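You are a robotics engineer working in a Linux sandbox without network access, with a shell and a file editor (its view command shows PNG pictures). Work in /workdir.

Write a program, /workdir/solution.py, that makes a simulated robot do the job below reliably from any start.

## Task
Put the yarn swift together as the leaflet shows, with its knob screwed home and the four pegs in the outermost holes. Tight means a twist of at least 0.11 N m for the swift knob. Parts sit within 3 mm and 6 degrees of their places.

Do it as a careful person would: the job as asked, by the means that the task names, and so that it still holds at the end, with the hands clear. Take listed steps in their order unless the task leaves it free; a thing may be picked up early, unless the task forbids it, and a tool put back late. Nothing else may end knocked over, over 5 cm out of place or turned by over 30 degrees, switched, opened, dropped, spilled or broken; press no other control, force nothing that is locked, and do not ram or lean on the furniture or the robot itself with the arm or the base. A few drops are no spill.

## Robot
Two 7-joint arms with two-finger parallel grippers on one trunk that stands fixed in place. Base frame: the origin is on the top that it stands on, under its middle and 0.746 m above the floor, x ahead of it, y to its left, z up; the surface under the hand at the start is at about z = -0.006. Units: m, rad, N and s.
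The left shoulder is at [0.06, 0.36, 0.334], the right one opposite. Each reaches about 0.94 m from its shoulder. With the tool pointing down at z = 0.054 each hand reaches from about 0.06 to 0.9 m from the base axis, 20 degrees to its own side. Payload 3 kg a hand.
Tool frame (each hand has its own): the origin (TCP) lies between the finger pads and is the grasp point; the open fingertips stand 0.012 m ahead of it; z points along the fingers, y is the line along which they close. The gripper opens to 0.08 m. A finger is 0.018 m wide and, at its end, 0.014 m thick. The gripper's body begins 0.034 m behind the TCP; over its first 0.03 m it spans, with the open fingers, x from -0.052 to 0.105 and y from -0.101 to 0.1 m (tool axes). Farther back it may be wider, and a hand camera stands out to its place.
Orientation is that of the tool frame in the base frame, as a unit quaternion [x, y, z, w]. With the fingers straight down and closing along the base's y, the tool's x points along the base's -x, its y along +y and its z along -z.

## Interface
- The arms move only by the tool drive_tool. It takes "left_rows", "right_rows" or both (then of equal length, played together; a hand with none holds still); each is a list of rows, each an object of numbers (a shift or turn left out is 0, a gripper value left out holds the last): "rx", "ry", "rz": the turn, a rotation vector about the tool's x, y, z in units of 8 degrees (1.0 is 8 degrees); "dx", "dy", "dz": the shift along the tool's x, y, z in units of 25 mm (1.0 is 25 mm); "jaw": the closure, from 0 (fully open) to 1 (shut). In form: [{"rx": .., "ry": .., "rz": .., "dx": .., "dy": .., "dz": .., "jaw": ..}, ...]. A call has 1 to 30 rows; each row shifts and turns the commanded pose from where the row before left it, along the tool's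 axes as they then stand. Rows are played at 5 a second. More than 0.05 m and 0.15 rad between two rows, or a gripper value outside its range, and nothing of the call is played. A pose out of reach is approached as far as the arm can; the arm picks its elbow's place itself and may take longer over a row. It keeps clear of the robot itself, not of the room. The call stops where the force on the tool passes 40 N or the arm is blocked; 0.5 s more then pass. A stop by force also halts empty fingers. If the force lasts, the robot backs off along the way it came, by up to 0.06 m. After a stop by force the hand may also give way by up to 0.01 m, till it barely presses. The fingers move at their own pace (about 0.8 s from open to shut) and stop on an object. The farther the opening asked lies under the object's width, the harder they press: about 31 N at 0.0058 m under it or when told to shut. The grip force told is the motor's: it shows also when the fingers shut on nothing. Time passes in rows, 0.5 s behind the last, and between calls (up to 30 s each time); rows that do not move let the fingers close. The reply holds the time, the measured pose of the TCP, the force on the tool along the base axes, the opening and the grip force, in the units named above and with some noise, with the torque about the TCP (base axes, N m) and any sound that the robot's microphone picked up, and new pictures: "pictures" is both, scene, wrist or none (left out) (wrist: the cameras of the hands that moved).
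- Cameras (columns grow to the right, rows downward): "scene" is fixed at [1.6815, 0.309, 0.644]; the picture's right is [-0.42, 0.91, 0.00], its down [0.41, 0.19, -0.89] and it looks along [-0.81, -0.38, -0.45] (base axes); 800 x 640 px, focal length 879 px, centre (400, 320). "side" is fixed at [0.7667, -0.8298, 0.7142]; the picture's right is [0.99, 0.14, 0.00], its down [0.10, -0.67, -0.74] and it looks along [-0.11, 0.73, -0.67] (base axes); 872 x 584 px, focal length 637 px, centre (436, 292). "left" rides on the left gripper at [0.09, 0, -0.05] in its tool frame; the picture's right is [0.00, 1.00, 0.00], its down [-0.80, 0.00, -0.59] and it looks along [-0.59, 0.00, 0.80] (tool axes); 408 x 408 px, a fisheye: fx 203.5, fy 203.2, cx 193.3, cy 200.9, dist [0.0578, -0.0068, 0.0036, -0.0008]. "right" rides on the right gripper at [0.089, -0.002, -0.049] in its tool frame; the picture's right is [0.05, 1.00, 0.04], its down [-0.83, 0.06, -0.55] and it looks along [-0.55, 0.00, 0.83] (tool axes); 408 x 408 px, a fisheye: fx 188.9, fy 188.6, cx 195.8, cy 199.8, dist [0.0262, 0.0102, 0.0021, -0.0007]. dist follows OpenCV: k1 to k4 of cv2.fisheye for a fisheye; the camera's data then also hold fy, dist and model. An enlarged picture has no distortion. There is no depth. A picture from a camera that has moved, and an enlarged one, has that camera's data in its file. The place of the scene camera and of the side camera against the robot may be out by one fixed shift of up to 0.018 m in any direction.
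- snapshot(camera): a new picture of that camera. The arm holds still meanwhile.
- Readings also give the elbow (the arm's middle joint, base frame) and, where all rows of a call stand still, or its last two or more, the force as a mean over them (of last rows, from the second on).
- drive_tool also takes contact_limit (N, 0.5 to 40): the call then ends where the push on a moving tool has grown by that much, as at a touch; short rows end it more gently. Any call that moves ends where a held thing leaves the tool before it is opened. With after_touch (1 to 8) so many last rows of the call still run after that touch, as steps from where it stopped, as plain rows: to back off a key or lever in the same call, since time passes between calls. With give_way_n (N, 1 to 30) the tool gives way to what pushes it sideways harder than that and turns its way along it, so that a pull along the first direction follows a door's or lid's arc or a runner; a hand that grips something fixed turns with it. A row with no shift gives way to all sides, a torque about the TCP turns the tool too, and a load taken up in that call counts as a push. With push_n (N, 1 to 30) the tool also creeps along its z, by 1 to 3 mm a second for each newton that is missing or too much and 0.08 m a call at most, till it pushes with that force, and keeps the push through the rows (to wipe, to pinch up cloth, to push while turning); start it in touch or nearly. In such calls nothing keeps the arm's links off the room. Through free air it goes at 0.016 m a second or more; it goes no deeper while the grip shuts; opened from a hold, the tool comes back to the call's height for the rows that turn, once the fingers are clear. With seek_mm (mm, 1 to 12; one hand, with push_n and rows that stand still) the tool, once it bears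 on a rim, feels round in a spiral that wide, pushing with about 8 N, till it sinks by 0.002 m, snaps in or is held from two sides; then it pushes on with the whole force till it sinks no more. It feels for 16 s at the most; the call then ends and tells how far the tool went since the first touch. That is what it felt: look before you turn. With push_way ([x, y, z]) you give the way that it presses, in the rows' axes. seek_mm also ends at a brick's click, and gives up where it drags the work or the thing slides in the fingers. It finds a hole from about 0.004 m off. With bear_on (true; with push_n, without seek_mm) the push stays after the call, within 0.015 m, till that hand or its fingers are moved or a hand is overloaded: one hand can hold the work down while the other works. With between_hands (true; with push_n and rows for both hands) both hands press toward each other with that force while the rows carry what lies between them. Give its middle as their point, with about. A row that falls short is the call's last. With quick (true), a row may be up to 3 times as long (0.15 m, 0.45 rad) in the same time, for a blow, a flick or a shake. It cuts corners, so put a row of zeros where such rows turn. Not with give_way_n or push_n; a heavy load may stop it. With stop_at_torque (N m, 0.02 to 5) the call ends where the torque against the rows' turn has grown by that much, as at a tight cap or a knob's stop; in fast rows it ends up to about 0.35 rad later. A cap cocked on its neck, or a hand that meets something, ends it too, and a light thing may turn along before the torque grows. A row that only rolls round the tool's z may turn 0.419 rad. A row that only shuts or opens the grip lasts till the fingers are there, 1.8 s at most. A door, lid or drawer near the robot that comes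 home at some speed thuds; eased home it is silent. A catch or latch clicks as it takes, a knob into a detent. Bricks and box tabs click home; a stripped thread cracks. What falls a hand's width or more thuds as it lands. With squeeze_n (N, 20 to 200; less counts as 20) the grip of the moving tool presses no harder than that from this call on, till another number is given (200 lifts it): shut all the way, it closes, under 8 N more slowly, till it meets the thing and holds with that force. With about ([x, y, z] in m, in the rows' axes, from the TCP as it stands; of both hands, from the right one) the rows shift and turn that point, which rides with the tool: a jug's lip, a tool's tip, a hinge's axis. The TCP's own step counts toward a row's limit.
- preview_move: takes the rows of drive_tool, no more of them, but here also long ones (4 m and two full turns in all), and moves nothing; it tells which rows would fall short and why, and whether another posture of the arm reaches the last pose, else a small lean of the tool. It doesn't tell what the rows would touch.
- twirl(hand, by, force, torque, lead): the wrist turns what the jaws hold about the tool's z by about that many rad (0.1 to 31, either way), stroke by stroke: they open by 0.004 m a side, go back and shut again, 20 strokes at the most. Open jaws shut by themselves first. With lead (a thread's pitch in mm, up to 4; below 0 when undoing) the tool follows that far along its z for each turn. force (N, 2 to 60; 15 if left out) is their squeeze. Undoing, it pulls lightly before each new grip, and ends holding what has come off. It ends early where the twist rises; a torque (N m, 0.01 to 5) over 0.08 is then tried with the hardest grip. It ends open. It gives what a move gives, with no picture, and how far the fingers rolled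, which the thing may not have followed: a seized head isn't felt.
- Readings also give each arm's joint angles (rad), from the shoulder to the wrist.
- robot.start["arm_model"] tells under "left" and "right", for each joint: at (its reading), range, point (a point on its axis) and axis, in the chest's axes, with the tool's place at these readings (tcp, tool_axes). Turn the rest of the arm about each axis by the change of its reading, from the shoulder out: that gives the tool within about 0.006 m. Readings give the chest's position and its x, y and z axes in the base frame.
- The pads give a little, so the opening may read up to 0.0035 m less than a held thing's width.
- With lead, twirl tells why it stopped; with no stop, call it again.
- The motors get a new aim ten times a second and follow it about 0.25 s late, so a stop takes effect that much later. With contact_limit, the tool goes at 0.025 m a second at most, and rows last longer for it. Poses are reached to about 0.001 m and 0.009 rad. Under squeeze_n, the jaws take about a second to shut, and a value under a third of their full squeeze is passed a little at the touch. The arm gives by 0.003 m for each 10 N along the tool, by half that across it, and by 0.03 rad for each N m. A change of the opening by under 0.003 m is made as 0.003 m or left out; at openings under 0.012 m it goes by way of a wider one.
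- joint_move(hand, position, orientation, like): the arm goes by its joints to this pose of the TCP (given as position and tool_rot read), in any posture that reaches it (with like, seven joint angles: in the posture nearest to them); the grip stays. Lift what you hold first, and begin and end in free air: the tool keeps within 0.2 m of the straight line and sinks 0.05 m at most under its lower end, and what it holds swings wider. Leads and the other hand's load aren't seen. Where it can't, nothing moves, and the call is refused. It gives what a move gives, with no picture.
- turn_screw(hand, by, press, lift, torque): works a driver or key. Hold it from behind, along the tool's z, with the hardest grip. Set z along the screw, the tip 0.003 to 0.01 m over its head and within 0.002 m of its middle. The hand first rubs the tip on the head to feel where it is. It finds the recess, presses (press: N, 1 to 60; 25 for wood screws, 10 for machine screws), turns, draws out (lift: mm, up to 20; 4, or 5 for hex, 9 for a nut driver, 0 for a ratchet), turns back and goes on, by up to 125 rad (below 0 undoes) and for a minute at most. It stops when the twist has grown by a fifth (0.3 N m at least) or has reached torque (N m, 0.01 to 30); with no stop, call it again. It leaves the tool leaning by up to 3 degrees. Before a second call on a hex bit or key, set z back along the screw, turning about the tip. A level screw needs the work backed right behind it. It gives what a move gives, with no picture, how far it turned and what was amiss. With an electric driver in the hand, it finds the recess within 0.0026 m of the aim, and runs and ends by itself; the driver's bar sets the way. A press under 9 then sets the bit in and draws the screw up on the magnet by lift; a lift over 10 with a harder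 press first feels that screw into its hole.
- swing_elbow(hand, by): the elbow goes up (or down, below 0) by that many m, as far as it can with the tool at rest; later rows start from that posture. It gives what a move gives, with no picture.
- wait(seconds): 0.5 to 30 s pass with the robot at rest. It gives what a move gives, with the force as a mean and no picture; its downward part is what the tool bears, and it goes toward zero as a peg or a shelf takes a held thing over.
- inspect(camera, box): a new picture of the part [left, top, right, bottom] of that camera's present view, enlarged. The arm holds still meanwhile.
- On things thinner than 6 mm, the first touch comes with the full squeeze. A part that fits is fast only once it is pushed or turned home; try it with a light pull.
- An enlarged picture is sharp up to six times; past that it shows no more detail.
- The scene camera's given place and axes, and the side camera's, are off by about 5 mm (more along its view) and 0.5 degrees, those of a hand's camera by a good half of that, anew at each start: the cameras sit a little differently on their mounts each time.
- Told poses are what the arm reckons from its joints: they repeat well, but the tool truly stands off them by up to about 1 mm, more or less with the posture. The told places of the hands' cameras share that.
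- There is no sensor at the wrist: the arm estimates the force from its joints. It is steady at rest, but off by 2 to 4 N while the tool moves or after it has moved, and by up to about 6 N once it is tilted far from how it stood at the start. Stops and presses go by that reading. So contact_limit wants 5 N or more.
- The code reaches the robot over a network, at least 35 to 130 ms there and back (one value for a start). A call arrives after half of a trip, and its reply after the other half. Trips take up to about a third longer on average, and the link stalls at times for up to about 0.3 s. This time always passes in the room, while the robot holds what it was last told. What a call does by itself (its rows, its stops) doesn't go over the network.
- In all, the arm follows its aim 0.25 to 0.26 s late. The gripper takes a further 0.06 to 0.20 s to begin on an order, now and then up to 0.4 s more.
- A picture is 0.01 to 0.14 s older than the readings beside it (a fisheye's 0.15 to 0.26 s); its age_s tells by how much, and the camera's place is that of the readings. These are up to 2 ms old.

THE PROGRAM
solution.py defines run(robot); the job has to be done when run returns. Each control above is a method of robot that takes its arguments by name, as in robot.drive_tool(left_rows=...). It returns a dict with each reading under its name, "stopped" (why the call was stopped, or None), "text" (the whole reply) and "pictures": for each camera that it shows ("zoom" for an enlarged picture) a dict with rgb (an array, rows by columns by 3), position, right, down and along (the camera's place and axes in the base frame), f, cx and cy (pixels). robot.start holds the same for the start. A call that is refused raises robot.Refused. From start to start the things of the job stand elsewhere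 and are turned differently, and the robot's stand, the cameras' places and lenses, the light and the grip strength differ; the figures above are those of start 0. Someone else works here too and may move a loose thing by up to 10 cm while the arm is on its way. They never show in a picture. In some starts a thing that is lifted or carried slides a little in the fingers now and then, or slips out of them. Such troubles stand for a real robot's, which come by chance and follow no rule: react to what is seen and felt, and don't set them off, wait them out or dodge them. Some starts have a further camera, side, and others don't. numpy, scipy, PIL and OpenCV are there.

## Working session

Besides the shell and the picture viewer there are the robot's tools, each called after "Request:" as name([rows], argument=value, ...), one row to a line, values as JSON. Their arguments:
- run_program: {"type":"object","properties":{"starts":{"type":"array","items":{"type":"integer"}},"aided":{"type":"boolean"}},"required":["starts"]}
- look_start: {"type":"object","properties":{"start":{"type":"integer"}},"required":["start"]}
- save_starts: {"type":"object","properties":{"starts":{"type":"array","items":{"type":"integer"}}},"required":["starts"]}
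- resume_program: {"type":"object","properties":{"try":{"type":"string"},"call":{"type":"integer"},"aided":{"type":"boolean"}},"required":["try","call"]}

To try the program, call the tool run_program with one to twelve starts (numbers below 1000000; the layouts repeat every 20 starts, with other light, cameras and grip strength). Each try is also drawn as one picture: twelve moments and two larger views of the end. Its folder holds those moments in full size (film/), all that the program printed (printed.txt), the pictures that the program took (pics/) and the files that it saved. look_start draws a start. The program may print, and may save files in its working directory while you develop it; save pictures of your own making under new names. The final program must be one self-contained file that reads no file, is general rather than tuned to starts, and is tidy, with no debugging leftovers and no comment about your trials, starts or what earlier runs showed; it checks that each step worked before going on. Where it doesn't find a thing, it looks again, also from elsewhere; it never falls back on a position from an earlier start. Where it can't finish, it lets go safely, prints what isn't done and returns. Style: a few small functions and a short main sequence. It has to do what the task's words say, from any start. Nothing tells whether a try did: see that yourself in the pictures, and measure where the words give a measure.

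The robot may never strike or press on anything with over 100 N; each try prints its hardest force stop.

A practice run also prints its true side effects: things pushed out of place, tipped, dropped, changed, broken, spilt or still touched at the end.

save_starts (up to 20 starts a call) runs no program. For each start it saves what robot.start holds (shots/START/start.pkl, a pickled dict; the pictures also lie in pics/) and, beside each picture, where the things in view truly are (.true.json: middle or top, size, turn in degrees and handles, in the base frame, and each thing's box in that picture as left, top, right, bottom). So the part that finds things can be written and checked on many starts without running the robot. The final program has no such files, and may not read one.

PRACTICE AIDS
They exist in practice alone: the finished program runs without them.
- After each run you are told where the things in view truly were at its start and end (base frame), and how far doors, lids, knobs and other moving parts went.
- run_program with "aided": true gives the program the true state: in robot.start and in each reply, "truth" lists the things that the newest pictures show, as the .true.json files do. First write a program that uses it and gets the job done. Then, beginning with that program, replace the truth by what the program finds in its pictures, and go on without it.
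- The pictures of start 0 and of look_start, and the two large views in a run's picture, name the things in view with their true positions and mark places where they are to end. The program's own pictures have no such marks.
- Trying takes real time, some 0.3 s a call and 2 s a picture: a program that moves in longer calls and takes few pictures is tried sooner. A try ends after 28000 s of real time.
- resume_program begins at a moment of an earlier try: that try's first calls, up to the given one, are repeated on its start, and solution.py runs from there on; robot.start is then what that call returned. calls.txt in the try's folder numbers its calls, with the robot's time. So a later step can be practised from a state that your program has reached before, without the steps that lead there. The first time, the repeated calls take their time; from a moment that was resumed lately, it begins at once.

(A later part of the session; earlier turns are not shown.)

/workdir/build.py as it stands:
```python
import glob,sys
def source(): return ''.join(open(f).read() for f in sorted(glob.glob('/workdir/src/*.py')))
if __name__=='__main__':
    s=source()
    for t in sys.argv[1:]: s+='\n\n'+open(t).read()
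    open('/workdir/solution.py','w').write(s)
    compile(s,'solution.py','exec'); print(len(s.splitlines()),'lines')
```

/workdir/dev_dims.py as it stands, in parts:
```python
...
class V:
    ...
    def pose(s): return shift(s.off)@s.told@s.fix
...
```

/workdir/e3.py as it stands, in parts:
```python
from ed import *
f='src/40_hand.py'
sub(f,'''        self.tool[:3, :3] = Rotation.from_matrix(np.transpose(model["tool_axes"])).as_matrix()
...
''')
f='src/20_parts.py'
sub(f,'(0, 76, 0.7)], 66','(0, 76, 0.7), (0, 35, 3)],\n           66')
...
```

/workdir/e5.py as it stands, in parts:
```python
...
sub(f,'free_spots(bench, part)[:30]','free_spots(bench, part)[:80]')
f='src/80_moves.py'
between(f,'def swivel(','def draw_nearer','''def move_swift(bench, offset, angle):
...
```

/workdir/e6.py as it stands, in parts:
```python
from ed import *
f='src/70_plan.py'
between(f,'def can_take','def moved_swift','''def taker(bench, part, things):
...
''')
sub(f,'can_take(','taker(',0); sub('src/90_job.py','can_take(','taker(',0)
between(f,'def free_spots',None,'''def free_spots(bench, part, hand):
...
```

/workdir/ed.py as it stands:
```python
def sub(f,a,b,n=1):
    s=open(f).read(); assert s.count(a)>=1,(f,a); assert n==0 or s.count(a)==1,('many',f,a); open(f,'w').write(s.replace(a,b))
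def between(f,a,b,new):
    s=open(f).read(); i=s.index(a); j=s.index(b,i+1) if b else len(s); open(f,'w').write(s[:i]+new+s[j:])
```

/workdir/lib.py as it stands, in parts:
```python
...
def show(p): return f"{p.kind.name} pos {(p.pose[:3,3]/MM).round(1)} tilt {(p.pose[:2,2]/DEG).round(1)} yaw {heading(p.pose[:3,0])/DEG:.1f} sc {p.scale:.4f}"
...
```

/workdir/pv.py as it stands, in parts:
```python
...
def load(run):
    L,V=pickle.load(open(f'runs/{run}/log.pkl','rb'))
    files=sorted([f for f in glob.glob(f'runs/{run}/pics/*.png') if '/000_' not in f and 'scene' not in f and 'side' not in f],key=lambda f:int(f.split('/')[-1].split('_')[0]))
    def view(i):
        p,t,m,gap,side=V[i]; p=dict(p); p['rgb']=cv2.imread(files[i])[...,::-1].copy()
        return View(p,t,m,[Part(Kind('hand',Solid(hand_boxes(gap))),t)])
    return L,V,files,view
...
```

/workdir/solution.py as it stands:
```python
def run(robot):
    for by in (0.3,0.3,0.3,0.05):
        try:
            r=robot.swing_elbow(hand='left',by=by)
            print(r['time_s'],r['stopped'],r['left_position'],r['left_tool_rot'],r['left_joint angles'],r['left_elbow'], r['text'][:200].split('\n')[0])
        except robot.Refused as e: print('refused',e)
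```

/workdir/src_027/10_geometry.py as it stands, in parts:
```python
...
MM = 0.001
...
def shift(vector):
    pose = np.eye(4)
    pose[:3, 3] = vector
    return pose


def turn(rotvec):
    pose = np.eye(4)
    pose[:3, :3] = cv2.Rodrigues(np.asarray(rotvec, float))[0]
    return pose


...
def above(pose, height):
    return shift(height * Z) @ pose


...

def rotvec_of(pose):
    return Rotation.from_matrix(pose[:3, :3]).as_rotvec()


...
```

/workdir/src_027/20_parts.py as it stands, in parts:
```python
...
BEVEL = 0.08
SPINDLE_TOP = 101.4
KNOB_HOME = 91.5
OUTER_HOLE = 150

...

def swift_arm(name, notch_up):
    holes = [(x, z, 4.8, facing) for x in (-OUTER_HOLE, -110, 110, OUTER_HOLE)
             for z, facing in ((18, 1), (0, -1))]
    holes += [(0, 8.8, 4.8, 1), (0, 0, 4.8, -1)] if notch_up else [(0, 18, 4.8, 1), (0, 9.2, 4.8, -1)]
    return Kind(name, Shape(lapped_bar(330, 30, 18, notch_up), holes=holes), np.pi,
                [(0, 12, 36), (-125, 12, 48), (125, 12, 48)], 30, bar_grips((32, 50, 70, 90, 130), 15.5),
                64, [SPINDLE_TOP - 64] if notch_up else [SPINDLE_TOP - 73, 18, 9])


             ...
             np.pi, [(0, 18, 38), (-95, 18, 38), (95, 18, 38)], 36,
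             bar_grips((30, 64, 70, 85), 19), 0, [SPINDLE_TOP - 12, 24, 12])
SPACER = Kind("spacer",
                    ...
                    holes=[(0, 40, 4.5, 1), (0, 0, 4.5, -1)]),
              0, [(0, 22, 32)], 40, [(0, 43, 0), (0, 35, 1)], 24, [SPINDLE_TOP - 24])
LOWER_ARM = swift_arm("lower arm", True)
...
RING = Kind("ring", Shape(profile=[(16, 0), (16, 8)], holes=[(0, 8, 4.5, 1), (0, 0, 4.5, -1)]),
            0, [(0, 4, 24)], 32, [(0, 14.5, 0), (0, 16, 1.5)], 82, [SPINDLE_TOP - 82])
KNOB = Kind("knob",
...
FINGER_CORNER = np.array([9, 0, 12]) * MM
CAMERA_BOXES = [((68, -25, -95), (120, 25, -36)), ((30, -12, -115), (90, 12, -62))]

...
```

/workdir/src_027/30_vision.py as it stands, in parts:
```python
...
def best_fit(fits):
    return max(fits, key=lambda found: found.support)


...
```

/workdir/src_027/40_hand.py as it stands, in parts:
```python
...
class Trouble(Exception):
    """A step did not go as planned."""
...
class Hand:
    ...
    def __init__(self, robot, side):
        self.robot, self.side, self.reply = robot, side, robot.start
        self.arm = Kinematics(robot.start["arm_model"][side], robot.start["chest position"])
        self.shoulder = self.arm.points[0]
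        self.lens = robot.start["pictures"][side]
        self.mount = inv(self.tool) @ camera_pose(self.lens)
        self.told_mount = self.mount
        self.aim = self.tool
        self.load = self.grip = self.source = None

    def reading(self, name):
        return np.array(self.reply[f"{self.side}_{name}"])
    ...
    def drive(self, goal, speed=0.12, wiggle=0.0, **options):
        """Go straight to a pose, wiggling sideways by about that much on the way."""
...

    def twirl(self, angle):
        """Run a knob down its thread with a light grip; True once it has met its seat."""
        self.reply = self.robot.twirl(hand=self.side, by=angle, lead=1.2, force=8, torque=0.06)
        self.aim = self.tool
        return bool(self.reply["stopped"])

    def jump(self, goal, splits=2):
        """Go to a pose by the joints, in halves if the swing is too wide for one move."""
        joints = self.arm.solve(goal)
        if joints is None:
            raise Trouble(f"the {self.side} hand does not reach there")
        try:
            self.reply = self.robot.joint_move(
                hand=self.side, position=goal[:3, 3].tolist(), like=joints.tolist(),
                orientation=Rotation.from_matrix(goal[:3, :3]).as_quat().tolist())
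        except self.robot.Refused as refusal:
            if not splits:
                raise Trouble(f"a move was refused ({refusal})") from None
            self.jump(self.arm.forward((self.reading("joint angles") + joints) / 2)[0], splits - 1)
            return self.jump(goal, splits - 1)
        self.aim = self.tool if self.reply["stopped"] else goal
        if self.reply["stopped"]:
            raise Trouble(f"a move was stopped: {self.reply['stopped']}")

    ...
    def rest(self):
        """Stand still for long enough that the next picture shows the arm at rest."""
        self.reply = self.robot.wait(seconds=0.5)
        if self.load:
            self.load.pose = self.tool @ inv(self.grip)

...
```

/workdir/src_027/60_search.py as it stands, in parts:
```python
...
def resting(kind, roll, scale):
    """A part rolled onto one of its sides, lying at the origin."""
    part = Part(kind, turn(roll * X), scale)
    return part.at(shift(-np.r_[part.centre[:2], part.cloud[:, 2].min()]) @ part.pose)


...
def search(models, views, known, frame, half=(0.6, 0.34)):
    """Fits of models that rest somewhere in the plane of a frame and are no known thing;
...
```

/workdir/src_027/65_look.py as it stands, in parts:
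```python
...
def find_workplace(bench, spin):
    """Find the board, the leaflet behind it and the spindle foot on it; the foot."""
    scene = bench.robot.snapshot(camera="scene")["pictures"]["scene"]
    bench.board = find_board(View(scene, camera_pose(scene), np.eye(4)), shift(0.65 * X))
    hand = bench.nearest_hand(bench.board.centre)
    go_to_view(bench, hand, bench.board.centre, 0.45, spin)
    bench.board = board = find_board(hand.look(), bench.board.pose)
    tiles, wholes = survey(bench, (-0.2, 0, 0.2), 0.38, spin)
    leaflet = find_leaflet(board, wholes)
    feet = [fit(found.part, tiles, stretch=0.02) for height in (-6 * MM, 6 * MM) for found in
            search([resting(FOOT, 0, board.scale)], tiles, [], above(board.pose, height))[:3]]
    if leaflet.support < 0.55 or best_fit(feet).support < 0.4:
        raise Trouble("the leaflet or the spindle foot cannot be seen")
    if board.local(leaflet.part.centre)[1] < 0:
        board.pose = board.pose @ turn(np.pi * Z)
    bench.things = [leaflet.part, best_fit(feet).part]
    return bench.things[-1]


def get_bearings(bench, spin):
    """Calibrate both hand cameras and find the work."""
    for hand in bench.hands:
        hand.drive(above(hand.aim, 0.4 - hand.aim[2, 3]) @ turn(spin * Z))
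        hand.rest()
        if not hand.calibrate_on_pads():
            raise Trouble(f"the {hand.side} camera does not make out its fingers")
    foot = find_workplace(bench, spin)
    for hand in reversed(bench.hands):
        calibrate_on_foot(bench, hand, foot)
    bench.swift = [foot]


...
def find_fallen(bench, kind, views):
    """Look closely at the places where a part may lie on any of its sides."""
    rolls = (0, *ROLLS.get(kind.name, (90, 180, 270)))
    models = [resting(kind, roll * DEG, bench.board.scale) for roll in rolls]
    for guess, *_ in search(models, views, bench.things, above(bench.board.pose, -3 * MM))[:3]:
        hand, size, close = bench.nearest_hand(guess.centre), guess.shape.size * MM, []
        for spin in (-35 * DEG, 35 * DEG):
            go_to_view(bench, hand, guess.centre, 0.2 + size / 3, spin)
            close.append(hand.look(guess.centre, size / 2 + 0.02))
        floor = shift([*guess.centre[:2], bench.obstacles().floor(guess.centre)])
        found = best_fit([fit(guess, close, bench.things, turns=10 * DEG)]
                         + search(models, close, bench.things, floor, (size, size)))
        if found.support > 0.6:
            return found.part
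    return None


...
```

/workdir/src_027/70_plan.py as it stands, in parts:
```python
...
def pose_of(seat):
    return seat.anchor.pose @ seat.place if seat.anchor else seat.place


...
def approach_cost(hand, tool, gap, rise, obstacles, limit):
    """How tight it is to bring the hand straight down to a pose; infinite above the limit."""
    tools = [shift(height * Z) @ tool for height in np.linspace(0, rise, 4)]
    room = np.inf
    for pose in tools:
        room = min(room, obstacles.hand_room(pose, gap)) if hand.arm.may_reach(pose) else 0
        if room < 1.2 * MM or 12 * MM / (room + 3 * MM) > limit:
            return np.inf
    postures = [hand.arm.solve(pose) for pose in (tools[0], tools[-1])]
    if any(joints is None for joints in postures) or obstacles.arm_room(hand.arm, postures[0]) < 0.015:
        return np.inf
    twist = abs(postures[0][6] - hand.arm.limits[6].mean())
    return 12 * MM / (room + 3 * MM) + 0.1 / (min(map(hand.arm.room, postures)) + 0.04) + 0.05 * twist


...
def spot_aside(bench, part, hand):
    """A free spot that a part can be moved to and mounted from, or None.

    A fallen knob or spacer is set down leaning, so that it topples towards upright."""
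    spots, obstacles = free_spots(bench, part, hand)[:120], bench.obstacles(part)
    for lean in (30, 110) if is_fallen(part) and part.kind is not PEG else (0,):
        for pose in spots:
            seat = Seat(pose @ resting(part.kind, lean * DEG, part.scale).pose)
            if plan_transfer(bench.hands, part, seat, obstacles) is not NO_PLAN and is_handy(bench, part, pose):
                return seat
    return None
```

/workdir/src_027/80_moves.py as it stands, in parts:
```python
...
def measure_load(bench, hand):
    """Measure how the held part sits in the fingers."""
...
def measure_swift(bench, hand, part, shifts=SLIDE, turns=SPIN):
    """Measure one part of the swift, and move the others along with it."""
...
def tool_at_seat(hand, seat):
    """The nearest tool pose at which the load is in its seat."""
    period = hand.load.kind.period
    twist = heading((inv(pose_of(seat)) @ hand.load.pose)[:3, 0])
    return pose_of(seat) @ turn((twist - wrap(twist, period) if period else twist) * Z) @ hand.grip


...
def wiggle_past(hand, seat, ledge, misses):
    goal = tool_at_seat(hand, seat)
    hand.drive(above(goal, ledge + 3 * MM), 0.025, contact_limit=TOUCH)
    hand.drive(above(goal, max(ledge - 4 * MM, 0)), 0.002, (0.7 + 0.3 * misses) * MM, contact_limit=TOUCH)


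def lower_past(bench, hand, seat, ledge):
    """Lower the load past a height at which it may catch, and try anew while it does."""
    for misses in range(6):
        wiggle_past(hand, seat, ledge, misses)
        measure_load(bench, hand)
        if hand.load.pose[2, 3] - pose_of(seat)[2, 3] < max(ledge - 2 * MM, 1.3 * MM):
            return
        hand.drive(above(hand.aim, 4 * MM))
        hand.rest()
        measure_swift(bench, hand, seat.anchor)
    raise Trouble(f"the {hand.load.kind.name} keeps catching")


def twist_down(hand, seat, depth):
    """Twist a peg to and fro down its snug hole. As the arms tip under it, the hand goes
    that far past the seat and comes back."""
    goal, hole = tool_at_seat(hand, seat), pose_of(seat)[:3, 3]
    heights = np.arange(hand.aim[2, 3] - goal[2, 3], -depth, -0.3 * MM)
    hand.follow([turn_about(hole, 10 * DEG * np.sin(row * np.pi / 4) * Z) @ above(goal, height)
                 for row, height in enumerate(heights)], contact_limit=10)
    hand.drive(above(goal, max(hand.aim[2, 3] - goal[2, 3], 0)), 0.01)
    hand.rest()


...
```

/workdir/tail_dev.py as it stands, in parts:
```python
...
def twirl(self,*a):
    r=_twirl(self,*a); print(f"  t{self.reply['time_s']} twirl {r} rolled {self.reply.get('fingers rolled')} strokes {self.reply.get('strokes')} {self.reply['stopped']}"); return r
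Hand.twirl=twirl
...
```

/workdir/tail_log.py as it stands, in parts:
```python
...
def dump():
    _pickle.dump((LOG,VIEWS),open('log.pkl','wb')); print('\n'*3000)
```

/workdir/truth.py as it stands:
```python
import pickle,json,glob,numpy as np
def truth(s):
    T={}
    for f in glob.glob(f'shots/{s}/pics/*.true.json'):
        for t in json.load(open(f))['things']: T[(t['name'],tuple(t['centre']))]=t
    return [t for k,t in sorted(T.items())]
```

```bash
cd /workdir && python - <<'E'
from ed import *
sub('src/20_parts.py','SPINDLE_TOP = 101.4\n','SPINDLE_TOP = 101.4\nTHREAD_END = 89.5\n')
sub('src/20_parts.py','def swift_arm(','''def spindle_ledges(underside):
    """How far above its seat a hole with its mouth at that height meets the thread's two ends."""
    return [SPINDLE_TOP - underside, THREAD_END - underside]


def swift_arm(''')
sub('src/20_parts.py','[SPINDLE_TOP - 64] if notch_up else [SPINDLE_TOP - 73, 18, 9]','spindle_ledges(64) if notch_up else spindle_ledges(73) + [9]')
sub('src/20_parts.py','[SPINDLE_TOP - 12, 24, 12]','spindle_ledges(12) + [24, 12]')
sub('src/20_parts.py','[SPINDLE_TOP - 24]','spindle_ledges(24)')
sub('src/20_parts.py','[SPINDLE_TOP - 82]','spindle_ledges(82)')
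sub('src/20_parts.py','((68, -25, -95), (120, 25, -36))','((25, -25, -95), (120, 25, -36))')
sub('src/40_hand.py','''        self.load = self.grip = self.source = None
''','''        self.load = self.grip = self.source = None
        self.mishaps = []
''')
between('src/40_hand.py','    def twirl(','    def jump(','''    def twirl(self, angle):
        """Run a knob down its thread with a light grip; True once it has met its seat."""
        reply = self.robot.twirl(hand=self.side, by=angle, lead=1.2, force=8, torque=0.06)
        self.reply = self.robot.swing_elbow(hand=self.side, by=0.3)
        self.aim = self.tool
        return bool(reply["stopped"])

''')
sub('src/70_plan.py','''    return 12 * MM / (room + 3 * MM) + 0.1 / (min(map(hand.arm.room, postures)) + 0.04) + 0.05 * twist
''','''    strain = 0.1 / (min(map(hand.arm.room, postures)) + 0.04) + 0.05 * twist
    return 12 * MM / (room + 3 * MM) + strain + sum(is_like(tool, pose) for pose in hand.mishaps)
''')
sub('src/10_geometry.py','def rotvec_of(','''def is_like(pose, other):
    """Whether two poses are about the same, apart from their height."""
    return norm((pose - other)[:2, 3]) < 0.03 and norm((pose - other)[:3, :3]) < 0.5


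def rotvec_of(''')
sub('src/90_job.py','''        hand.rest()
        with suppress(Trouble):
            if hand.load:
                check_load''','''        hand.rest()
        hand.mishaps.append(hand.aim)
        with suppress(Trouble):
            if hand.load:
                check_load''')
between('src/80_moves.py','def lower_past(','def twist_down(','''def height_over(seat, part):
    return part.pose[2, 3] - pose_of(seat)[2, 3]


def lower_past(bench, hand, seat, ledge):
    """Lower the load past a height at which it may catch; while it does, ease off and aim anew."""
    for misses in range(6):
        wiggle_past(hand, seat, ledge, misses)
        measure_load(bench, hand)
        if height_over(seat, hand.load) < max(ledge - 2 * MM, 1.3 * MM):
            return
        hand.drive(above(hand.aim, 4 * MM))
        hand.rest()
        measure_swift(bench, hand, seat.anchor)
        hand.drive(above(tool_at_seat(hand, seat), height_over(seat, hand.load)), 0.005)
    raise Trouble(f"the {hand.load.kind.name} keeps catching")


''')
sub('src/65_look.py','above(board.pose, height))[:3]]','above(board.pose, height), (0.2, 0.17))[:2]]')
E
grep -n -e '<< search' -e 'find_fallen' -e 'find_on_swift' -e take_stock runs/026_start117/printed.txt | cut -c1-220 | head -40
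```

```text
16:<< search 0.63 spindle foot [ 615.5 -119.9    1. ] tilt [-0.9  0. ] yaw -133.6 | 0.42 spindle foot [ 300.1 -238.    -4.8] tilt [ 7.6 -3.7] yaw 50.4 cpu 2.8
18:<< search 0.62 spindle foot [ 615.4 -119.8    1.2] tilt [-0.9 -0. ] yaw -133.7 | 0.40 spindle foot [ 301.7 -239.7    1.1] tilt [ 3.4 -1.2] yaw 50.2 cpu 3.1
31:>> take_stock
44:<< search 0.86 cross foot [ 308.7 -245.4    1.5] tilt [-12.    9.4] yaw 50.1 | 0.58 cross foot [804.2 -78.3   0.7] tilt [-11.7  12. ] yaw -136.7 cpu 1.8
46:<< search 0.87 lower arm [ 495.6 -368.2    5.4] tilt [-0.7 -0.2] yaw 90.7 | 0.70 lower arm [839.9 -42.1   5.7] tilt [-0.3  0.7] yaw -137.0 cpu 2.8
48:<< search 0.86 upper arm [839.8 -42.    5.8] tilt [-0.3  0.7] yaw -137.0 cpu 1.1
50:<< search 0.84 spacer [ 727.  -305.9   -0.1] tilt [-0.3  0.1] yaw 46.0 | 0.34 spacer [683.7  61.5   0.8] tilt [-2.4  1.8] yaw 46.0 cpu 1.2
52:<< search 0.86 ring [ 405.1 -296.4    6.8] tilt [-0.6  0.1] yaw 46.0 | 0.46 ring [ 779.  -232.9    6.5] tilt [-0.1 -2.9] yaw 46.0 cpu 0.7
54:<< search 0.50 knob [ 775.7 -230.6    0.6] tilt [ 8.  -7.9] yaw 80.9 cpu 0.7
56:<< search 0.80 peg [689.4  66.5   8.3] tilt [-0.2  0.1] yaw 46.0 | 0.77 peg [747.8 127.3   8.6] tilt [-0.6 -0.1] yaw 46.0 cpu 3.2
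58:<< search 0.78 peg [718.5  96.9   8.2] tilt [-0.2 -0. ] yaw 46.0 | 0.76 peg [747.8 127.3   8.6] tilt [-0.6 -0.1] yaw 46.0 cpu 3.1
60:<< search 0.85 peg [747.7 127.1   8.5] tilt [-0.5  0.1] yaw 46.0 | 0.74 peg [777.  157.5   6.6] tilt [-0.1  0.2] yaw 46.0 cpu 2.9
62:<< search 0.72 peg [776.6 157.3   6.5] tilt [0.1 0.2] yaw 46.0 | 0.30 peg [910.2  41.5  16.1] tilt [-11.3  25.1] yaw 43.6 cpu 2.8
63:>> find_on_swift knob
64:<< find_on_swift None cpu 0.0
65:>> find_fallen knob
67:<< search 0.52 knob [ 776.  -231.2   -0.1] tilt [ 8.2 -6.8] yaw 70.7 | 0.36 knob [468.1  91.1   2. ] tilt [-23.6 -34.3] yaw -47.7 cpu 2.7
72:<< search 0.35 knob [ 779.6 -232.    -2.1] tilt [-6.2 -8.8] yaw -0.1 | 0.28 knob [ 823.5 -249.    17.3] tilt [25.7 -9.2] yaw 53.5 cpu 3.7
80:<< search 0.38 knob [471.7 105.5   9.2] tilt [-28.7 -49.6] yaw -30.0 | 0.37 knob [482.6 112.5   9.5] tilt [ 39.9 -40.6] yaw 44.6 cpu 1.6
84:<< search 0.22 knob [777.1 162.2  17.8] tilt [-21.8  52.9] yaw -157.6 | 0.19 knob [759.6 183.4  -0.4] tilt [1.5 7. ] yaw 10.1 cpu 3.0
85:<< find_fallen None cpu 11.6
103:>> take_stock
125:<< search 0.51 knob [ 775.6 -230.6    0.8] tilt [ 7.3 -8.4] yaw 46.3 | 0.19 knob [785.  209.    6.7] tilt [-1.6  1.9] yaw 45.9 cpu 0.6
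126:>> find_on_swift knob
127:<< find_on_swift None cpu 0.0
128:>> find_fallen knob
130:<< search 0.63 knob [ 771.1 -229.2    8.3] tilt [ 40.6 -22.8] yaw 61.8 | 0.44 knob [470.   92.8   3.7] tilt [-29.8 -39.7] yaw -45.9 cpu 3.4
135:<< search 0.80 knob [ 771.2 -229.4    7.7] tilt [ 40.8 -23.9] yaw 60.9 | 0.30 knob [ 824.  -246.6    4.2] tilt [ 29.6 -16.8] yaw 58.2 cpu 3.7
136:<< find_fallen knob [ 771.2 -229.4    7.7] tilt [ 40.8 -23.8] yaw 61.1 cpu 7.3
```

```bash
cd /workdir && sed -n 65,175p runs/026_start117/printed.txt | grep -v -e 'TRUTH [^s]' -e 'TRUTH s[kp]' -e 'TRUTH swift arm' | cut -c1-200; python - <<'E'
from truth import truth
for s in (17,37,57,1017,77777):
    print(s,[(t['name'],t['centre'],t.get('tilt'),t.get('yaw')) for t in truth(s) if 'knob' in t['name'] or 'cross' in t['name']])
E
```

```text
>> find_fallen knob
>> search
<< search 0.52 knob [ 776.  -231.2   -0.1] tilt [ 8.2 -6.8] yaw 70.7 | 0.36 knob [468.1  91.1   2. ] tilt [-23.6 -34.3] yaw -47.7 cpu 2.7
  t137.5 jump left [370. 540. 380.] yaw -0 lean 0 gap 80.1 dq 0.01
  t140.6 jump right [ 762. -225.  227.] yaw -25 lean 0 gap 80.1 dq 0.03
  t144.4 jump right [ 766. -244.  227.] yaw 45 lean 0 gap 80.1 dq 0.02
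>> search
<< search 0.35 knob [ 779.6 -232.    -2.1] tilt [-6.2 -8.8] yaw -0.1 | 0.28 knob [ 823.5 -249.    17.3] tilt [25.7 -9.2] yaw 53.5 cpu 3.7
  t152.4 jump right [ 370. -540.  380.] yaw -0 lean 0 gap 80.1 dq 0.01
  t155.8 jump left [491.  78. 270.] yaw -69 lean 0 gap 80.1 dq 0.07
  t156.8 jump left [491.  78. 226.] yaw -69 lean 0 gap 80.1 dq 0.08
  t160.0 jump left [491.  78. 270.] yaw -69 lean 0 gap 80.1 dq 0.08
  t162.5 jump left [447.  85. 270.] yaw 1 lean 0 gap 80.1 dq 0.04
  t163.7 jump left [447.  85. 226.] yaw 1 lean 0 gap 80.1 dq 0.04
>> search
<< search 0.38 knob [471.7 105.5   9.2] tilt [-28.7 -49.6] yaw -30.0 | 0.37 knob [482.6 112.5   9.5] tilt [ 39.9 -40.6] yaw 44.6 cpu 1.6
  t169.3 jump left [772. 220. 229.] yaw -47 lean 0 gap 80.1 dq 0.01
  t173.2 jump left [768. 201. 229.] yaw 23 lean 0 gap 80.1 dq 0.04
>> search
<< search 0.22 knob [777.1 162.2  17.8] tilt [-21.8  52.9] yaw -157.6 | 0.19 knob [759.6 183.4  -0.4] tilt [1.5 7. ] yaw 10.1 cpu 3.0
<< find_fallen None cpu 11.6
  t180.5 jump left [370. 540. 380.] yaw -0 lean 0 gap 80.1 dq 0.00
  t182.0 jump right [ 368. -422.  326.] yaw 47 lean 0 gap 80.1 dq 0.01
  t186.1 jump right [ 536. -274.  326.] yaw 66 lean 0 gap 80.1 dq 0.02
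  t189.8 jump right [ 690. -126.  326.] yaw 74 lean 0 gap 80.1 dq 0.04
  t194.7 jump right [ 370. -540.  380.] yaw -0 lean 0 gap 80.1 dq 0.00
Looking again, as a move was refused: it found no way there; nothing moved.
TRUTH swift knob [0.778, -0.233, 0.015] 0.0 56
>> take_stock
  t198.9 jump right [ 325. -375.  386.] yaw -3 lean 0 gap 80.1 dq 0.00
  t203.1 jump right [ 481. -243.  386.] yaw 16 lean 0 gap 80.1 dq 0.01
  t206.6 jump right [ 631. -104.  386.] yaw 24 lean 0 gap 80.1 dq 0.01
  t211.5 jump right [ 370. -540.  380.] yaw -0 lean 0 gap 80.1 dq 0.01
  t215.2 jump left [ 372. -305.  386.] yaw -65 lean 0 gap 80.1 dq 0.03
  t218.4 jump left [ 507. -159.  386.] yaw -49 lean 0 gap 80.1 dq 0.01
  t221.3 jump left [638. -25. 386.] yaw -34 lean 0 gap 80.1 dq 0.01
  t224.7 jump left [768. 102. 386.] yaw -20 lean 0 gap 80.1 dq 0.08
>> locate_board
<< locate_board 0.77 board [ 636.6 -142.     6. ] tilt [0. 0.] yaw 46.1 cpu 0.5
  seen True spindle foot 0.8
  seen True cross foot 0.86
  seen True lower arm 0.87
  seen True upper arm 0.88
  seen True spacer 0.84
  seen True ring 0.86
  seen True peg 0.75
  seen True peg 0.79
  seen True peg 0.85
  seen True peg 0.79
>> search
<< search 0.51 knob [ 775.6 -230.6    0.8] tilt [ 7.3 -8.4] yaw 46.3 | 0.19 knob [785.  209.    6.7] tilt [-1.6  1.9] yaw 45.9 cpu 0.6
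>> find_on_swift knob
<< find_on_swift None cpu 0.0
>> find_fallen knob
>> search
<< search 0.63 knob [ 771.1 -229.2    8.3] tilt [ 40.6 -22.8] yaw 61.8 | 0.44 knob [470.   92.8   3.7] tilt [-29.8 -39.7] yaw -45.9 cpu 3.4
  t236.1 jump left [370. 540. 380.] yaw -0 lean 0 gap 80.1 dq 0.00
  t239.8 jump right [ 763. -226.  232.] yaw -25 lean 0 gap 80.1 dq 0.01
  t244.4 jump right [ 767. -245.  232.] yaw 45 lean 0 gap 80.1 dq 0.01
>> search
<< search 0.80 knob [ 771.2 -229.4    7.7] tilt [ 40.8 -23.9] yaw 60.9 | 0.30 knob [ 824.  -246.6    4.2] tilt [ 29.6 -16.8] yaw 58.2 cpu 3.7
<< find_fallen knob [ 771.2 -229.4    7.7] tilt [ 40.8 -23.8] yaw 61.1 cpu 7.3
>> spot_aside upper arm
<< spot_aside [ 662. -277.    6.] cpu 0.6
>> transfer upper arm
>> approach upper arm
  t252.5 jump right [792. -87.  91.] yaw 43 lean 0 gap 80.1 dq 0.03
  #0 measure True 0.97 upper arm [839.8 -42.5   7. ] tilt [ 0.2 -0.2] yaw -136.7 d [ 0.06 -0.78  0.83] r [0.24 0.15 0.14]
<< approach right 2.0 [65. -0. 14.] pitch 0 cpu 0.4
  t255.5 gap 41.1 -> 41.0 grip 0.0 F [-1.5 -0.1 -3. ] 
  t256.5 drive right True [792. -87.  71.] d [-0.07 -0.36  0.56] r [ 0.04 -0.11 -0.09] F [ 0.4  0.5 -2.9] gap 41.0  
  t259.3 drive right True [792. -87.  21.] d [ 0.23 -0.36 -0.14] r [ 0.04 -0.11 -0.09] F [1.1 0.1 0.5] gap 41.0  
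  #1 measure True 0.97 upper arm [839.9 -42.6   7.1] tilt [ 0.  -0.2] yaw -136.7 d [ 0.06 -0.03  0.31] r [0.2  0.01 0.01]
  t262.2 gap 0.0 -> 27.5 grip 32.3 F [0.  0.2 0.1] 
  t265.0 drive right True [792. -87. 131.] d [ 0.06 -0.1   0.31] r [ 0.04 -0.03 -0.05] F [ 1.8 -0.6 -4.9] gap 27.5  
  t266.1 jump right [792. -87. 170.] yaw 43 lean 0 gap 27.5 dq 0.04
  t268.8 jump right [ 616. -324.  170.] yaw 46 lean 0 gap 27.5 dq 0.01
  t270.1 jump right [ 616. -324.   56.] yaw 46 lean 0 gap 27.5 dq 0.01
  #2 measure True 0.97 upper arm [ 661.5 -276.6   41.7] tilt [ 0.2 -0.3] yaw -133.7 d [-0.13  0.27  0.27] r [0.05 0.14 0.12]
  t272.6 drive right True [ 616. -325.   40.] d [ 0.13 -0.43 -0.15] r [-0.12 -0.27  0.23] F [-0.9  1.4 -1.3] gap 27.5  
  t275.1 drive right True [ 616. -325.   20.] d [-0.07 -0.43  0.75] r [-0.02 -0.22  0.13] F [-0.3  0.9  1.5] gap 27.5  
  t277.6 gap 39.5 -> 39.4 grip 0.0 F [ 0.4  1.5 -0.9] 
  t279.3 drive right True [ 616. -325.   90.] d [-0.67 -0.2  -0.02] r [-0.01 -0.19  0.16] F [ 0.1  0.2 -3.4] gap 39.4  
  #3 measure True 0.97 upper arm [ 661.3 -277.4    6.4] tilt [-0.  0.] yaw -133.7 d [-0.35  0.28 -0.52] r [-0.    0.19  0.12]
<< transfer True upper arm [ 661.3 -277.4    6.4] tilt [-0.  0.] yaw -133.7 off [-0.4  0.3  0.4] cpu 1.3
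>> spot_aside knob
<< spot_aside [ 473. -151.    6.] cpu 0.8
>> transfer knob
>> approach knob
  t292.8 jump right [ 783. -236.   87.] yaw 151 lean 11 gap 39.4 dq 0.04
  #4 measure True 0.78 knob [ 770.9 -229.     7.8] tilt [ 40.  -24.4] yaw 60.9 d [-0.32  0.42  0.12] r [ 0.86 -1.24 -0.19]
<< approach right 4.0 [ 0.  0. 17.] pitch 45 cpu 0.3
  t295.3 gap 43.9 -> 43.5 grip 0.1 F [ 2.5 -0.4 -1.5] 
  t296.2 drive right True [ 781. -239.   67.] d [-0.32 -0.02 -0.09] r [-0.13 -0.2  -0.02] F [-0.5  0.8 -3.3] gap 43.5  
  t298.9 drive right True [ 783. -236.   17.] d [ 0.02  0.33 -0.47] r [-0.13 -0.2  -0.02] F [-2.1  1.2 -1.5] gap 43.5  
  #5 measure True 0.92 knob [ 770.2 -229.2    8.6] tilt [ 41.8 -23.8] yaw 61.9 d [-0.67 -0.23  0.85] r [0.34 2.38 1.1 ]
  t301.5 gap 0.0 -> 30.8 grip 32.4 F [-2.1  1.3 -1.3] 
  t304.2 drive right True [ 783. -236.  127.] d [-0.03  0.15  0.08] r [-0.16 -0.16 -0.02] F [-1.2 -0.4 -2.8] gap 30.8  
  t305.4 jump right [ 783. -236.  170.] yaw 151 lean 10 gap 30.8 dq 0.03
  t309.3 jump right [ 473. -151.  170.] yaw 166 lean 45 gap 30.8 dq 0.06
  t310.7 jump right [ 473. -151.   58.] yaw 166 lean 45 gap 30.8 dq 0.02
17 [('cross foot', [0.306, -0.243, 0.015], 15, -130.0), ('swift knob', [0.778, -0.233, 0.015], 56, 0.0)]
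37 [('cross foot', [0.306, -0.243, 0.015], 15, -130.0), ('swift knob', [0.778, -0.232, 0.015], 56, 0.0)]
57 [('cross foot', [0.306, -0.243, 0.015], 15, -130.0), ('swift knob', [0.778, -0.233, 0.015], 56, 0.0)]
1017 [('cross foot', [0.306, -0.243, 0.015], 15, -130.0), ('swift knob', [0.778, -0.232, 0.015], 56, 0.0)]
77777 [('cross foot', [0.306, -0.243, 0.015], 15, -130.0), ('swift knob', [0.778, -0.232, 0.015], 56, 0.0)]
```

```bash
cd /workdir && cat pv.py; cat t18.py; ls runs/026_start117/pics | head -5; ls runs/026_start117/pics | wc -l
```

```text
"""pv.py run out cols w measure-numbers... : pictures of logged measures with the fitted model drawn"""
import sys,glob,pickle
from lib import *
def load(run):
    L,V=pickle.load(open(f'runs/{run}/log.pkl','rb'))
    files=sorted([f for f in glob.glob(f'runs/{run}/pics/*.png') if '/000_' not in f and 'scene' not in f and 'side' not in f],key=lambda f:int(f.split('/')[-1].split('_')[0]))
    def view(i):
        p,t,m,gap,side=V[i]; p=dict(p); p['rgb']=cv2.imread(files[i])[...,::-1].copy()
        return View(p,t,m,[Part(Kind('hand',Solid(hand_boxes(gap))),t)])
    return L,V,files,view
ALL={k.name:k for k in (*STACK,PEG,RACK,BOARD,LEAFLET)}
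if __name__=='__main__':
    L,V,files,view=load(sys.argv[1]); print(len(V),len(files)); ims=[]
    for a in sys.argv[5:]:
        raw=a.endswith('r'); e=L[int(a.rstrip('r'))]
        for i in e['views']:
            v=view(i); im=draw([] if raw else [Part(ALL[e['kind']],e['after'],e['scale'])],v)
            cv2.putText(im,f"#{a} {files[i].split('/')[-1]}",(5,30),0,1,(0,255,255),2); ims.append(im)
    mont(ims,sys.argv[2],int(sys.argv[3]),int(sys.argv[4]))
from t12 import *
import t12,lib
lib.transfer=transfer; lib.draw_nearer=fake_draw
def fake_move(b,offset,angle):
    for p,m in zip(b.swift,moved_swift(b,offset,angle)): p.pose=m.pose
    out.append(f'MV{(offset@b.board.axes/MM)[:2].round()} {angle/DEG:.0f}')
lib.move_swift=fake_move
kind=K[sys.argv[1]]; roll=float(sys.argv[2]); n=int(sys.argv[3])
for s in map(int,sys.argv[4:]):
  rg=np.random.default_rng(s)
  for k in range(n):
    b=bench_of(s); out.clear(); t=time.time()
    while b.due is not kind:
        p=b.loose(b.due)[0]; p.pose=pose_of(seat_of(b,b.due)); b.swift.append(p)
    if kind is PEG:
        for _ in range(rg.integers(4)):
            p=b.loose(PEG)[0]; p.pose=pose_of(open_seats(b,PEG)[0]); b.swift.append(p)
    p=b.loose(kind)[0]; a,c=p.centre,pose_of(open_seats(b,kind)[0])[:3,3]; ob=b.obstacles(p)
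    while True:
        q=a+(c-a)*np.clip(rg.uniform(-0.3,1.2),0,1)+rg.normal(0,0.05,3); q[2]=ob.floor(q)
        p.pose=shift(q)@turn(rg.uniform(0,6.3)*Z)@resting(kind,roll*DEG,p.scale).pose
        if ob.part_room(p.at(above(p.pose,0.003 if kind is not KNOB else 0.008)))>0.001: break
    d=b.swift[0].local(p.centre)[:2].round(); ok=False
    try: ok=mount_next(b,p) or move_aside(b,p) and mount_next(b,p)
    except TypeError:
        b.next_parts=lambda:[p]
        try: ok=mount_next(b) or move_aside(b,p) and (is_fallen(p) and kind is not PEG and f'lean {np.arccos(p.pose[2,2])/DEG:.0f}' or mount_next(b))
        except Trouble as e: out.append(str(e))
    if not ok and kind is PEG:
        sp=free_spots(b,p,taker(b,p,b.others(p)) or b.hands[0]); ob=b.obstacles(p); A=[plan_transfer(b.hands,p,Seat(x),ob) for x in sp[:120:4]]; B=[min((plan_transfer(b.hands,p.at(x),q,ob) for q in open_seats(b,PEG)),key=lambda z:z.cost) for x in sp[:120:4]]
        f=lambda z:'-' if z is NO_PLAN else z.hand.side[0]
        print('   pegs',len(b.mounted(PEG)),len(sp),'\n   ',''.join(map(f,A)),'\n   ',''.join(map(f,B)),min(z.cost for z in B),plan_transfer(b.hands,p,Seat(p.pose),ob).cost)
    print(s,ok,d,b.board.local(q)[:2].round(),'|'.join(o for o in out if 'NONE' not in o),round(time.time()-t),flush=True)
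000_left.json
000_left.png
000_right.json
000_right.png
000_scene.json
564
```

```bash
cd /workdir && cat > t20.py <<'E'
from pv import *
L,V,files,view=load('026_start117')
idx=[i for i,v in enumerate(V) if norm(v[1][:3,3]-[.764,-.235,.23])<0.02]; print(idx)
sc=L[0]['scale']
models=[resting(KNOB,r*DEG,sc) for r in (0,55,90,170)]
for pair in (idx[:2],idx[2:4]):
  close=[view(i) for i in pair]
  for rep in range(4):
    c=np.array([.778,-.233,-.0015])+RANDOM.normal(0,.002,3)*[1,1,.5]; size=KNOB.shape.size*MM
    t=time.time(); r=search(models,close,[],shift(c),(size,size)); print('search',round(r[0].support,2),show(r[0].part),round(time.time()-t,1))
    t=time.time(); F=[fit(m.at(shift(c)@turn(y*DEG*Z)@m.pose),close,turns=10*DEG) for m in models for y in range(0,360,30)]; f=best_fit(F); print('   sweep',round(f.support,2),sum(x.support>.6 for x in F),show(f.part),round(time.time()-t,1))
E
python t20.py
```

```text
[56, 57, 92, 93]
search 0.8 knob pos [ 771.1 -229.4    7.9] tilt [ 40.8 -23.8] yaw 60.7 sc 0.9354 2.0
   sweep 0.81 4 knob pos [ 771.1 -229.4    7.8] tilt [ 40.8 -23.7] yaw 60.8 sc 0.9354 1.6
search 0.36 knob pos [ 782.5 -233.8    2.3] tilt [-15.5  -0.7] yaw 32.9 sc 0.9354 2.0
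   sweep 0.81 4 knob pos [ 771.2 -229.4    7.7] tilt [ 40.8 -23.8] yaw 43.3 sc 0.9354 1.6
search 0.8 knob pos [ 771.1 -229.4    7.9] tilt [ 40.9 -23.8] yaw 60.9 sc 0.9354 2.0
   sweep 0.82 3 knob pos [ 771.2 -229.4    7.7] tilt [ 40.8 -23.7] yaw 60.8 sc 0.9354 1.5
search 0.8 knob pos [ 771.1 -229.4    7.9] tilt [ 40.9 -23.9] yaw 60.7 sc 0.9354 2.0
   sweep 0.81 3 knob pos [ 771.1 -229.4    7.8] tilt [ 40.8 -23.7] yaw 60.7 sc 0.9354 1.5
search 0.81 knob pos [ 771.2 -229.4    7.7] tilt [ 40.9 -23.8] yaw 61.0 sc 0.9354 1.9
   sweep 0.81 2 knob pos [ 771.2 -229.4    7.7] tilt [ 40.8 -23.8] yaw 61.0 sc 0.9354 1.5
search 0.81 knob pos [ 771.2 -229.4    7.7] tilt [ 40.8 -23.9] yaw 61.0 sc 0.9354 2.0
   sweep 0.81 1 knob pos [ 771.2 -229.4    7.6] tilt [ 40.8 -23.8] yaw 61.1 sc 0.9354 1.5
search 0.81 knob pos [ 771.2 -229.4    7.7] tilt [ 40.8 -23.9] yaw 61.0 sc 0.9354 2.2
   sweep 0.81 3 knob pos [ 771.3 -229.4    7.6] tilt [ 40.8 -23.8] yaw 43.5 sc 0.9354 1.7
search 0.32 knob pos [ 782.7 -234.1    2.8] tilt [-16.    0.1] yaw 2.3 sc 0.9354 2.1
   sweep 0.82 3 knob pos [ 771.3 -229.4    7.6] tilt [ 40.8 -23.8] yaw 43.5 sc 0.9354 1.7
```

```bash
cd /workdir && python - <<'E'
from ed import *
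sub('src/65_look.py','''        found = best_fit([fit(guess, close, bench.things, turns=10 * DEG)]
''','''        spun = [model.at(floor @ turn(yaw * DEG * Z) @ model.pose)
                for model in models for yaw in range(0, 360, 20)]
        found = best_fit([fit(part, close, bench.things, turns=10 * DEG) for part in [guess] + spun]
''')
sub('src/70_plan.py','for lean in (30, 110) if','for lean in (0, 30, 110) if')
sub('src/70_plan.py','''A fallen knob or spacer is set down leaning, so that it topples towards upright."""''','''A fallen knob or spacer that cannot be stood up is let go leaning, to topple that way."""''')
E
cat > t21.py <<'E'
from t12 import *
LOG,VIEWS=pickle.load(open('runs/026_start117/log.pkl','rb'))
e=LOG[4]; print([n for n,p,s in L[17]])
if 'knob' not in [n for n,p,s in L[17]]:
    L[17].append(('knob',e['after'],e['scale'])); pickle.dump(L,open('layouts.pkl','wb'))
E
python t21.py; python build.py; (python t12.py 17 17 17 0 1 2 3 4 5 6 7 8 > o1.txt 2>&1 & python t12.py 9 10 11 12 13 14 15 16 18 19 > o2.txt 2>&1; wait); cat o1.txt o2.txt
```

```text
['board', 'leaflet', 'peg rack', 'spindle foot', 'cross foot', 'lower arm', 'upper arm', 'spacer', 'ring', 'peg', 'peg', 'peg', 'peg']
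1836 lines
17 >UP r2.8 x65|>KN r1.8 p40|cr r4.9 x79|sp r2.3|lo l2.1 x65|up l2.2 x30|ri l3.1|kn r1.4|pe l1.3|pe r1.3|pe l1.3|pe l0.9 32
17 >UP r2.8 x65|>KN r1.8 p40|cr r4.9 x79|sp r2.3|lo l2.1 x65|up l2.2 x30|ri l3.1|kn r1.4|pe l1.3|pe r1.3|pe l1.3|pe l0.9 31
17 >UP r2.8 x65|>KN r1.8 p40|cr r4.9 x79|sp r2.3|lo l2.1 x65|up l2.2 x30|ri l3.1|kn r1.4|pe l1.3|pe r1.3|pe l1.3|pe l0.9 30
0 >KN r1.9 p15|cr l2.3 x83|sp r2.6 p15|lo r2.1 x49|up r3.4 x49 p15|ri r3.6|kn r2.6|pe l1.2|pe r1.2|pe l1.2|pe l0.9 27
1 DRAW|the upper arm had to be drawn nearer|>UP l7.9 x128 p30|>KN r1.8 p15|cr r2.5 x63 p15|sp r2.9 p15|lo r1.5 x49|up l3.0 x49 p15|ri r2.9|kn r1.2|pe r1.3|pe r1.8 p15|pe l1.2 p15|pe l0.9 29
2 >KN r1.4|cr l2.1 x68|sp r2.9 p15|lo r1.7 x49 p15|up r2.3 x49 p15|ri r4.0 p30|kn r1.3|pe l1.3|pe r1.2|pe l1.2|pe l0.8 27
3 >KN r1.2|cr l2.4 x69|sp r2.9 p15|lo r1.7 x49 p15|up l1.7 x49|ri r4.7 p15|kn l1.4|pe l1.3|pe r1.2|pe r1.3|pe r0.9 35
4 >KN r3.5 p15|cr l2.4 x67|sp r2.5|lo r1.6 x48 p15|up r3.0 x86 p15|ri r3.0|kn r3.1|pe r1.3|pe r1.3 p15|pe l1.3|pe l0.8 26
5 >UP r2.3 x50 p15|>KN l1.5 p15|cr r2.8 x64|sp r2.9 p30|lo r1.7 x50 p15|up l1.8 x50|ri r4.0 p15|kn l1.4|pe l1.2|pe r1.5 p15|pe l1.2 p15|pe l0.8 27
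6 >KN r1.5|cr l2.2 x68|sp r2.9 p15|lo r1.6 x31|up r2.4 x49 p15|ri r3.9 p30|kn r1.5|pe r1.3|pe r1.3 p15|pe l1.2|pe l1.0 27
7 >KN l1.4|cr r3.8 x85 p15|sp r3.0 p15|lo r1.7 x32|up r2.9 x50 p15|ri r3.9 p15|kn l1.4|pe l1.1|pe r1.3|pe l1.2|pe l0.8 27
8 cr l2.5 x69|sp r3.2 p30|lo r1.7 x49|up l2.6 x49 p15|ri l2.9|kn l1.4|pe l1.2 p15|pe l1.3 p15|pe l1.3 p15|pe l0.9 32
9 >UP r4.8 x47 p15|>KN l1.5|cr l2.4 x80|sp r2.7 p15|lo r3.0 x47|up r2.5 x30|ri r4.9 p15|kn l2.8|pe l1.2|pe r1.3|pe l1.3|pe l0.8 31
10 >UP r2.7 x47 p15|>KN r1.8 p15|cr l2.3 x81|sp r2.7 p15|lo r1.7 x47|up r2.4 x47 p15|ri r4.1 p30|kn r1.5|pe r1.3|pe r1.3 p15|pe l1.3|pe l0.9 31
11 >UP r4.5 x121|>RI l1.2|>KN r1.4 p15|cr l4.4 x59|sp r2.3|lo r2.0 x46|up r2.0 x46|ri l3.3|kn l1.3|pe r1.2|pe r1.4 p15|pe l1.2 p15|pe l0.9 34
12 >KN l1.5 p15|cr l2.9 x66|sp r2.7 p15|lo r1.8 x47 p15|up r2.3 x47 p15|ri r3.0|kn l1.2|pe l1.2|pe r1.3|pe l1.2|pe l0.9 28
13 >UP r3.5 x67 p15|>KN r1.7 p15|cr r4.0 x81 p15|sp l2.5|lo r1.9 x48|up l1.8 x48|ri r3.1|kn l1.1|pe l1.3|pe l1.4 p15|pe l1.3|pe l0.9 34
14 >LO r1.4 x30|>UP r3.6 x46|>KN l2.1|cr r3.9 x79 p15|sp l2.2|lo r3.0 x46|up r2.0 x46|ri r4.9 p15|kn l3.0|pe l1.3|pe r1.3|pe l1.3|pe l0.8 34
15 >UP r3.9 x31 p15|>KN r1.7 p15|cr l2.5 x68|sp r2.8 p15|lo r1.7 x49|up r2.7 x68 p15|ri l3.0|kn r2.0|pe l1.3|pe r1.3|pe l1.2 p15|pe l0.9 26
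16 cr l2.4 x67|sp r2.6 p15|lo r1.8 x30|up r3.5 x67|ri r4.0 p30|kn r1.7|pe r1.2|pe r1.3 p15|pe l1.2|pe l0.9 29
18 >SP r1.0|>KN r1.4 p15|cr l2.4 x81|sp r2.5 p15|lo r2.1 x66|up r2.3 x47 p15|ri r4.8 p15|kn r1.7|pe r1.3|pe r1.2|pe l1.3|pe l0.9 29
19 >KN r1.4 p15|cr l2.4 x80|sp r2.4 p15|lo r2.7 x66 p15|up r2.5 x30|ri r3.2|kn r1.7|pe l1.3 p15|pe r1.3|pe r1.2|pe r0.9 33
```

```bash
cd /workdir && sed -i "s/ rolled {self.reply.get('fingers rolled')} strokes {self.reply.get('strokes')}/ q {self.reading('joint angles')}/" tail_log.py && python build.py tail_log.py tail_dev.py
```

```text
1915 lines
```

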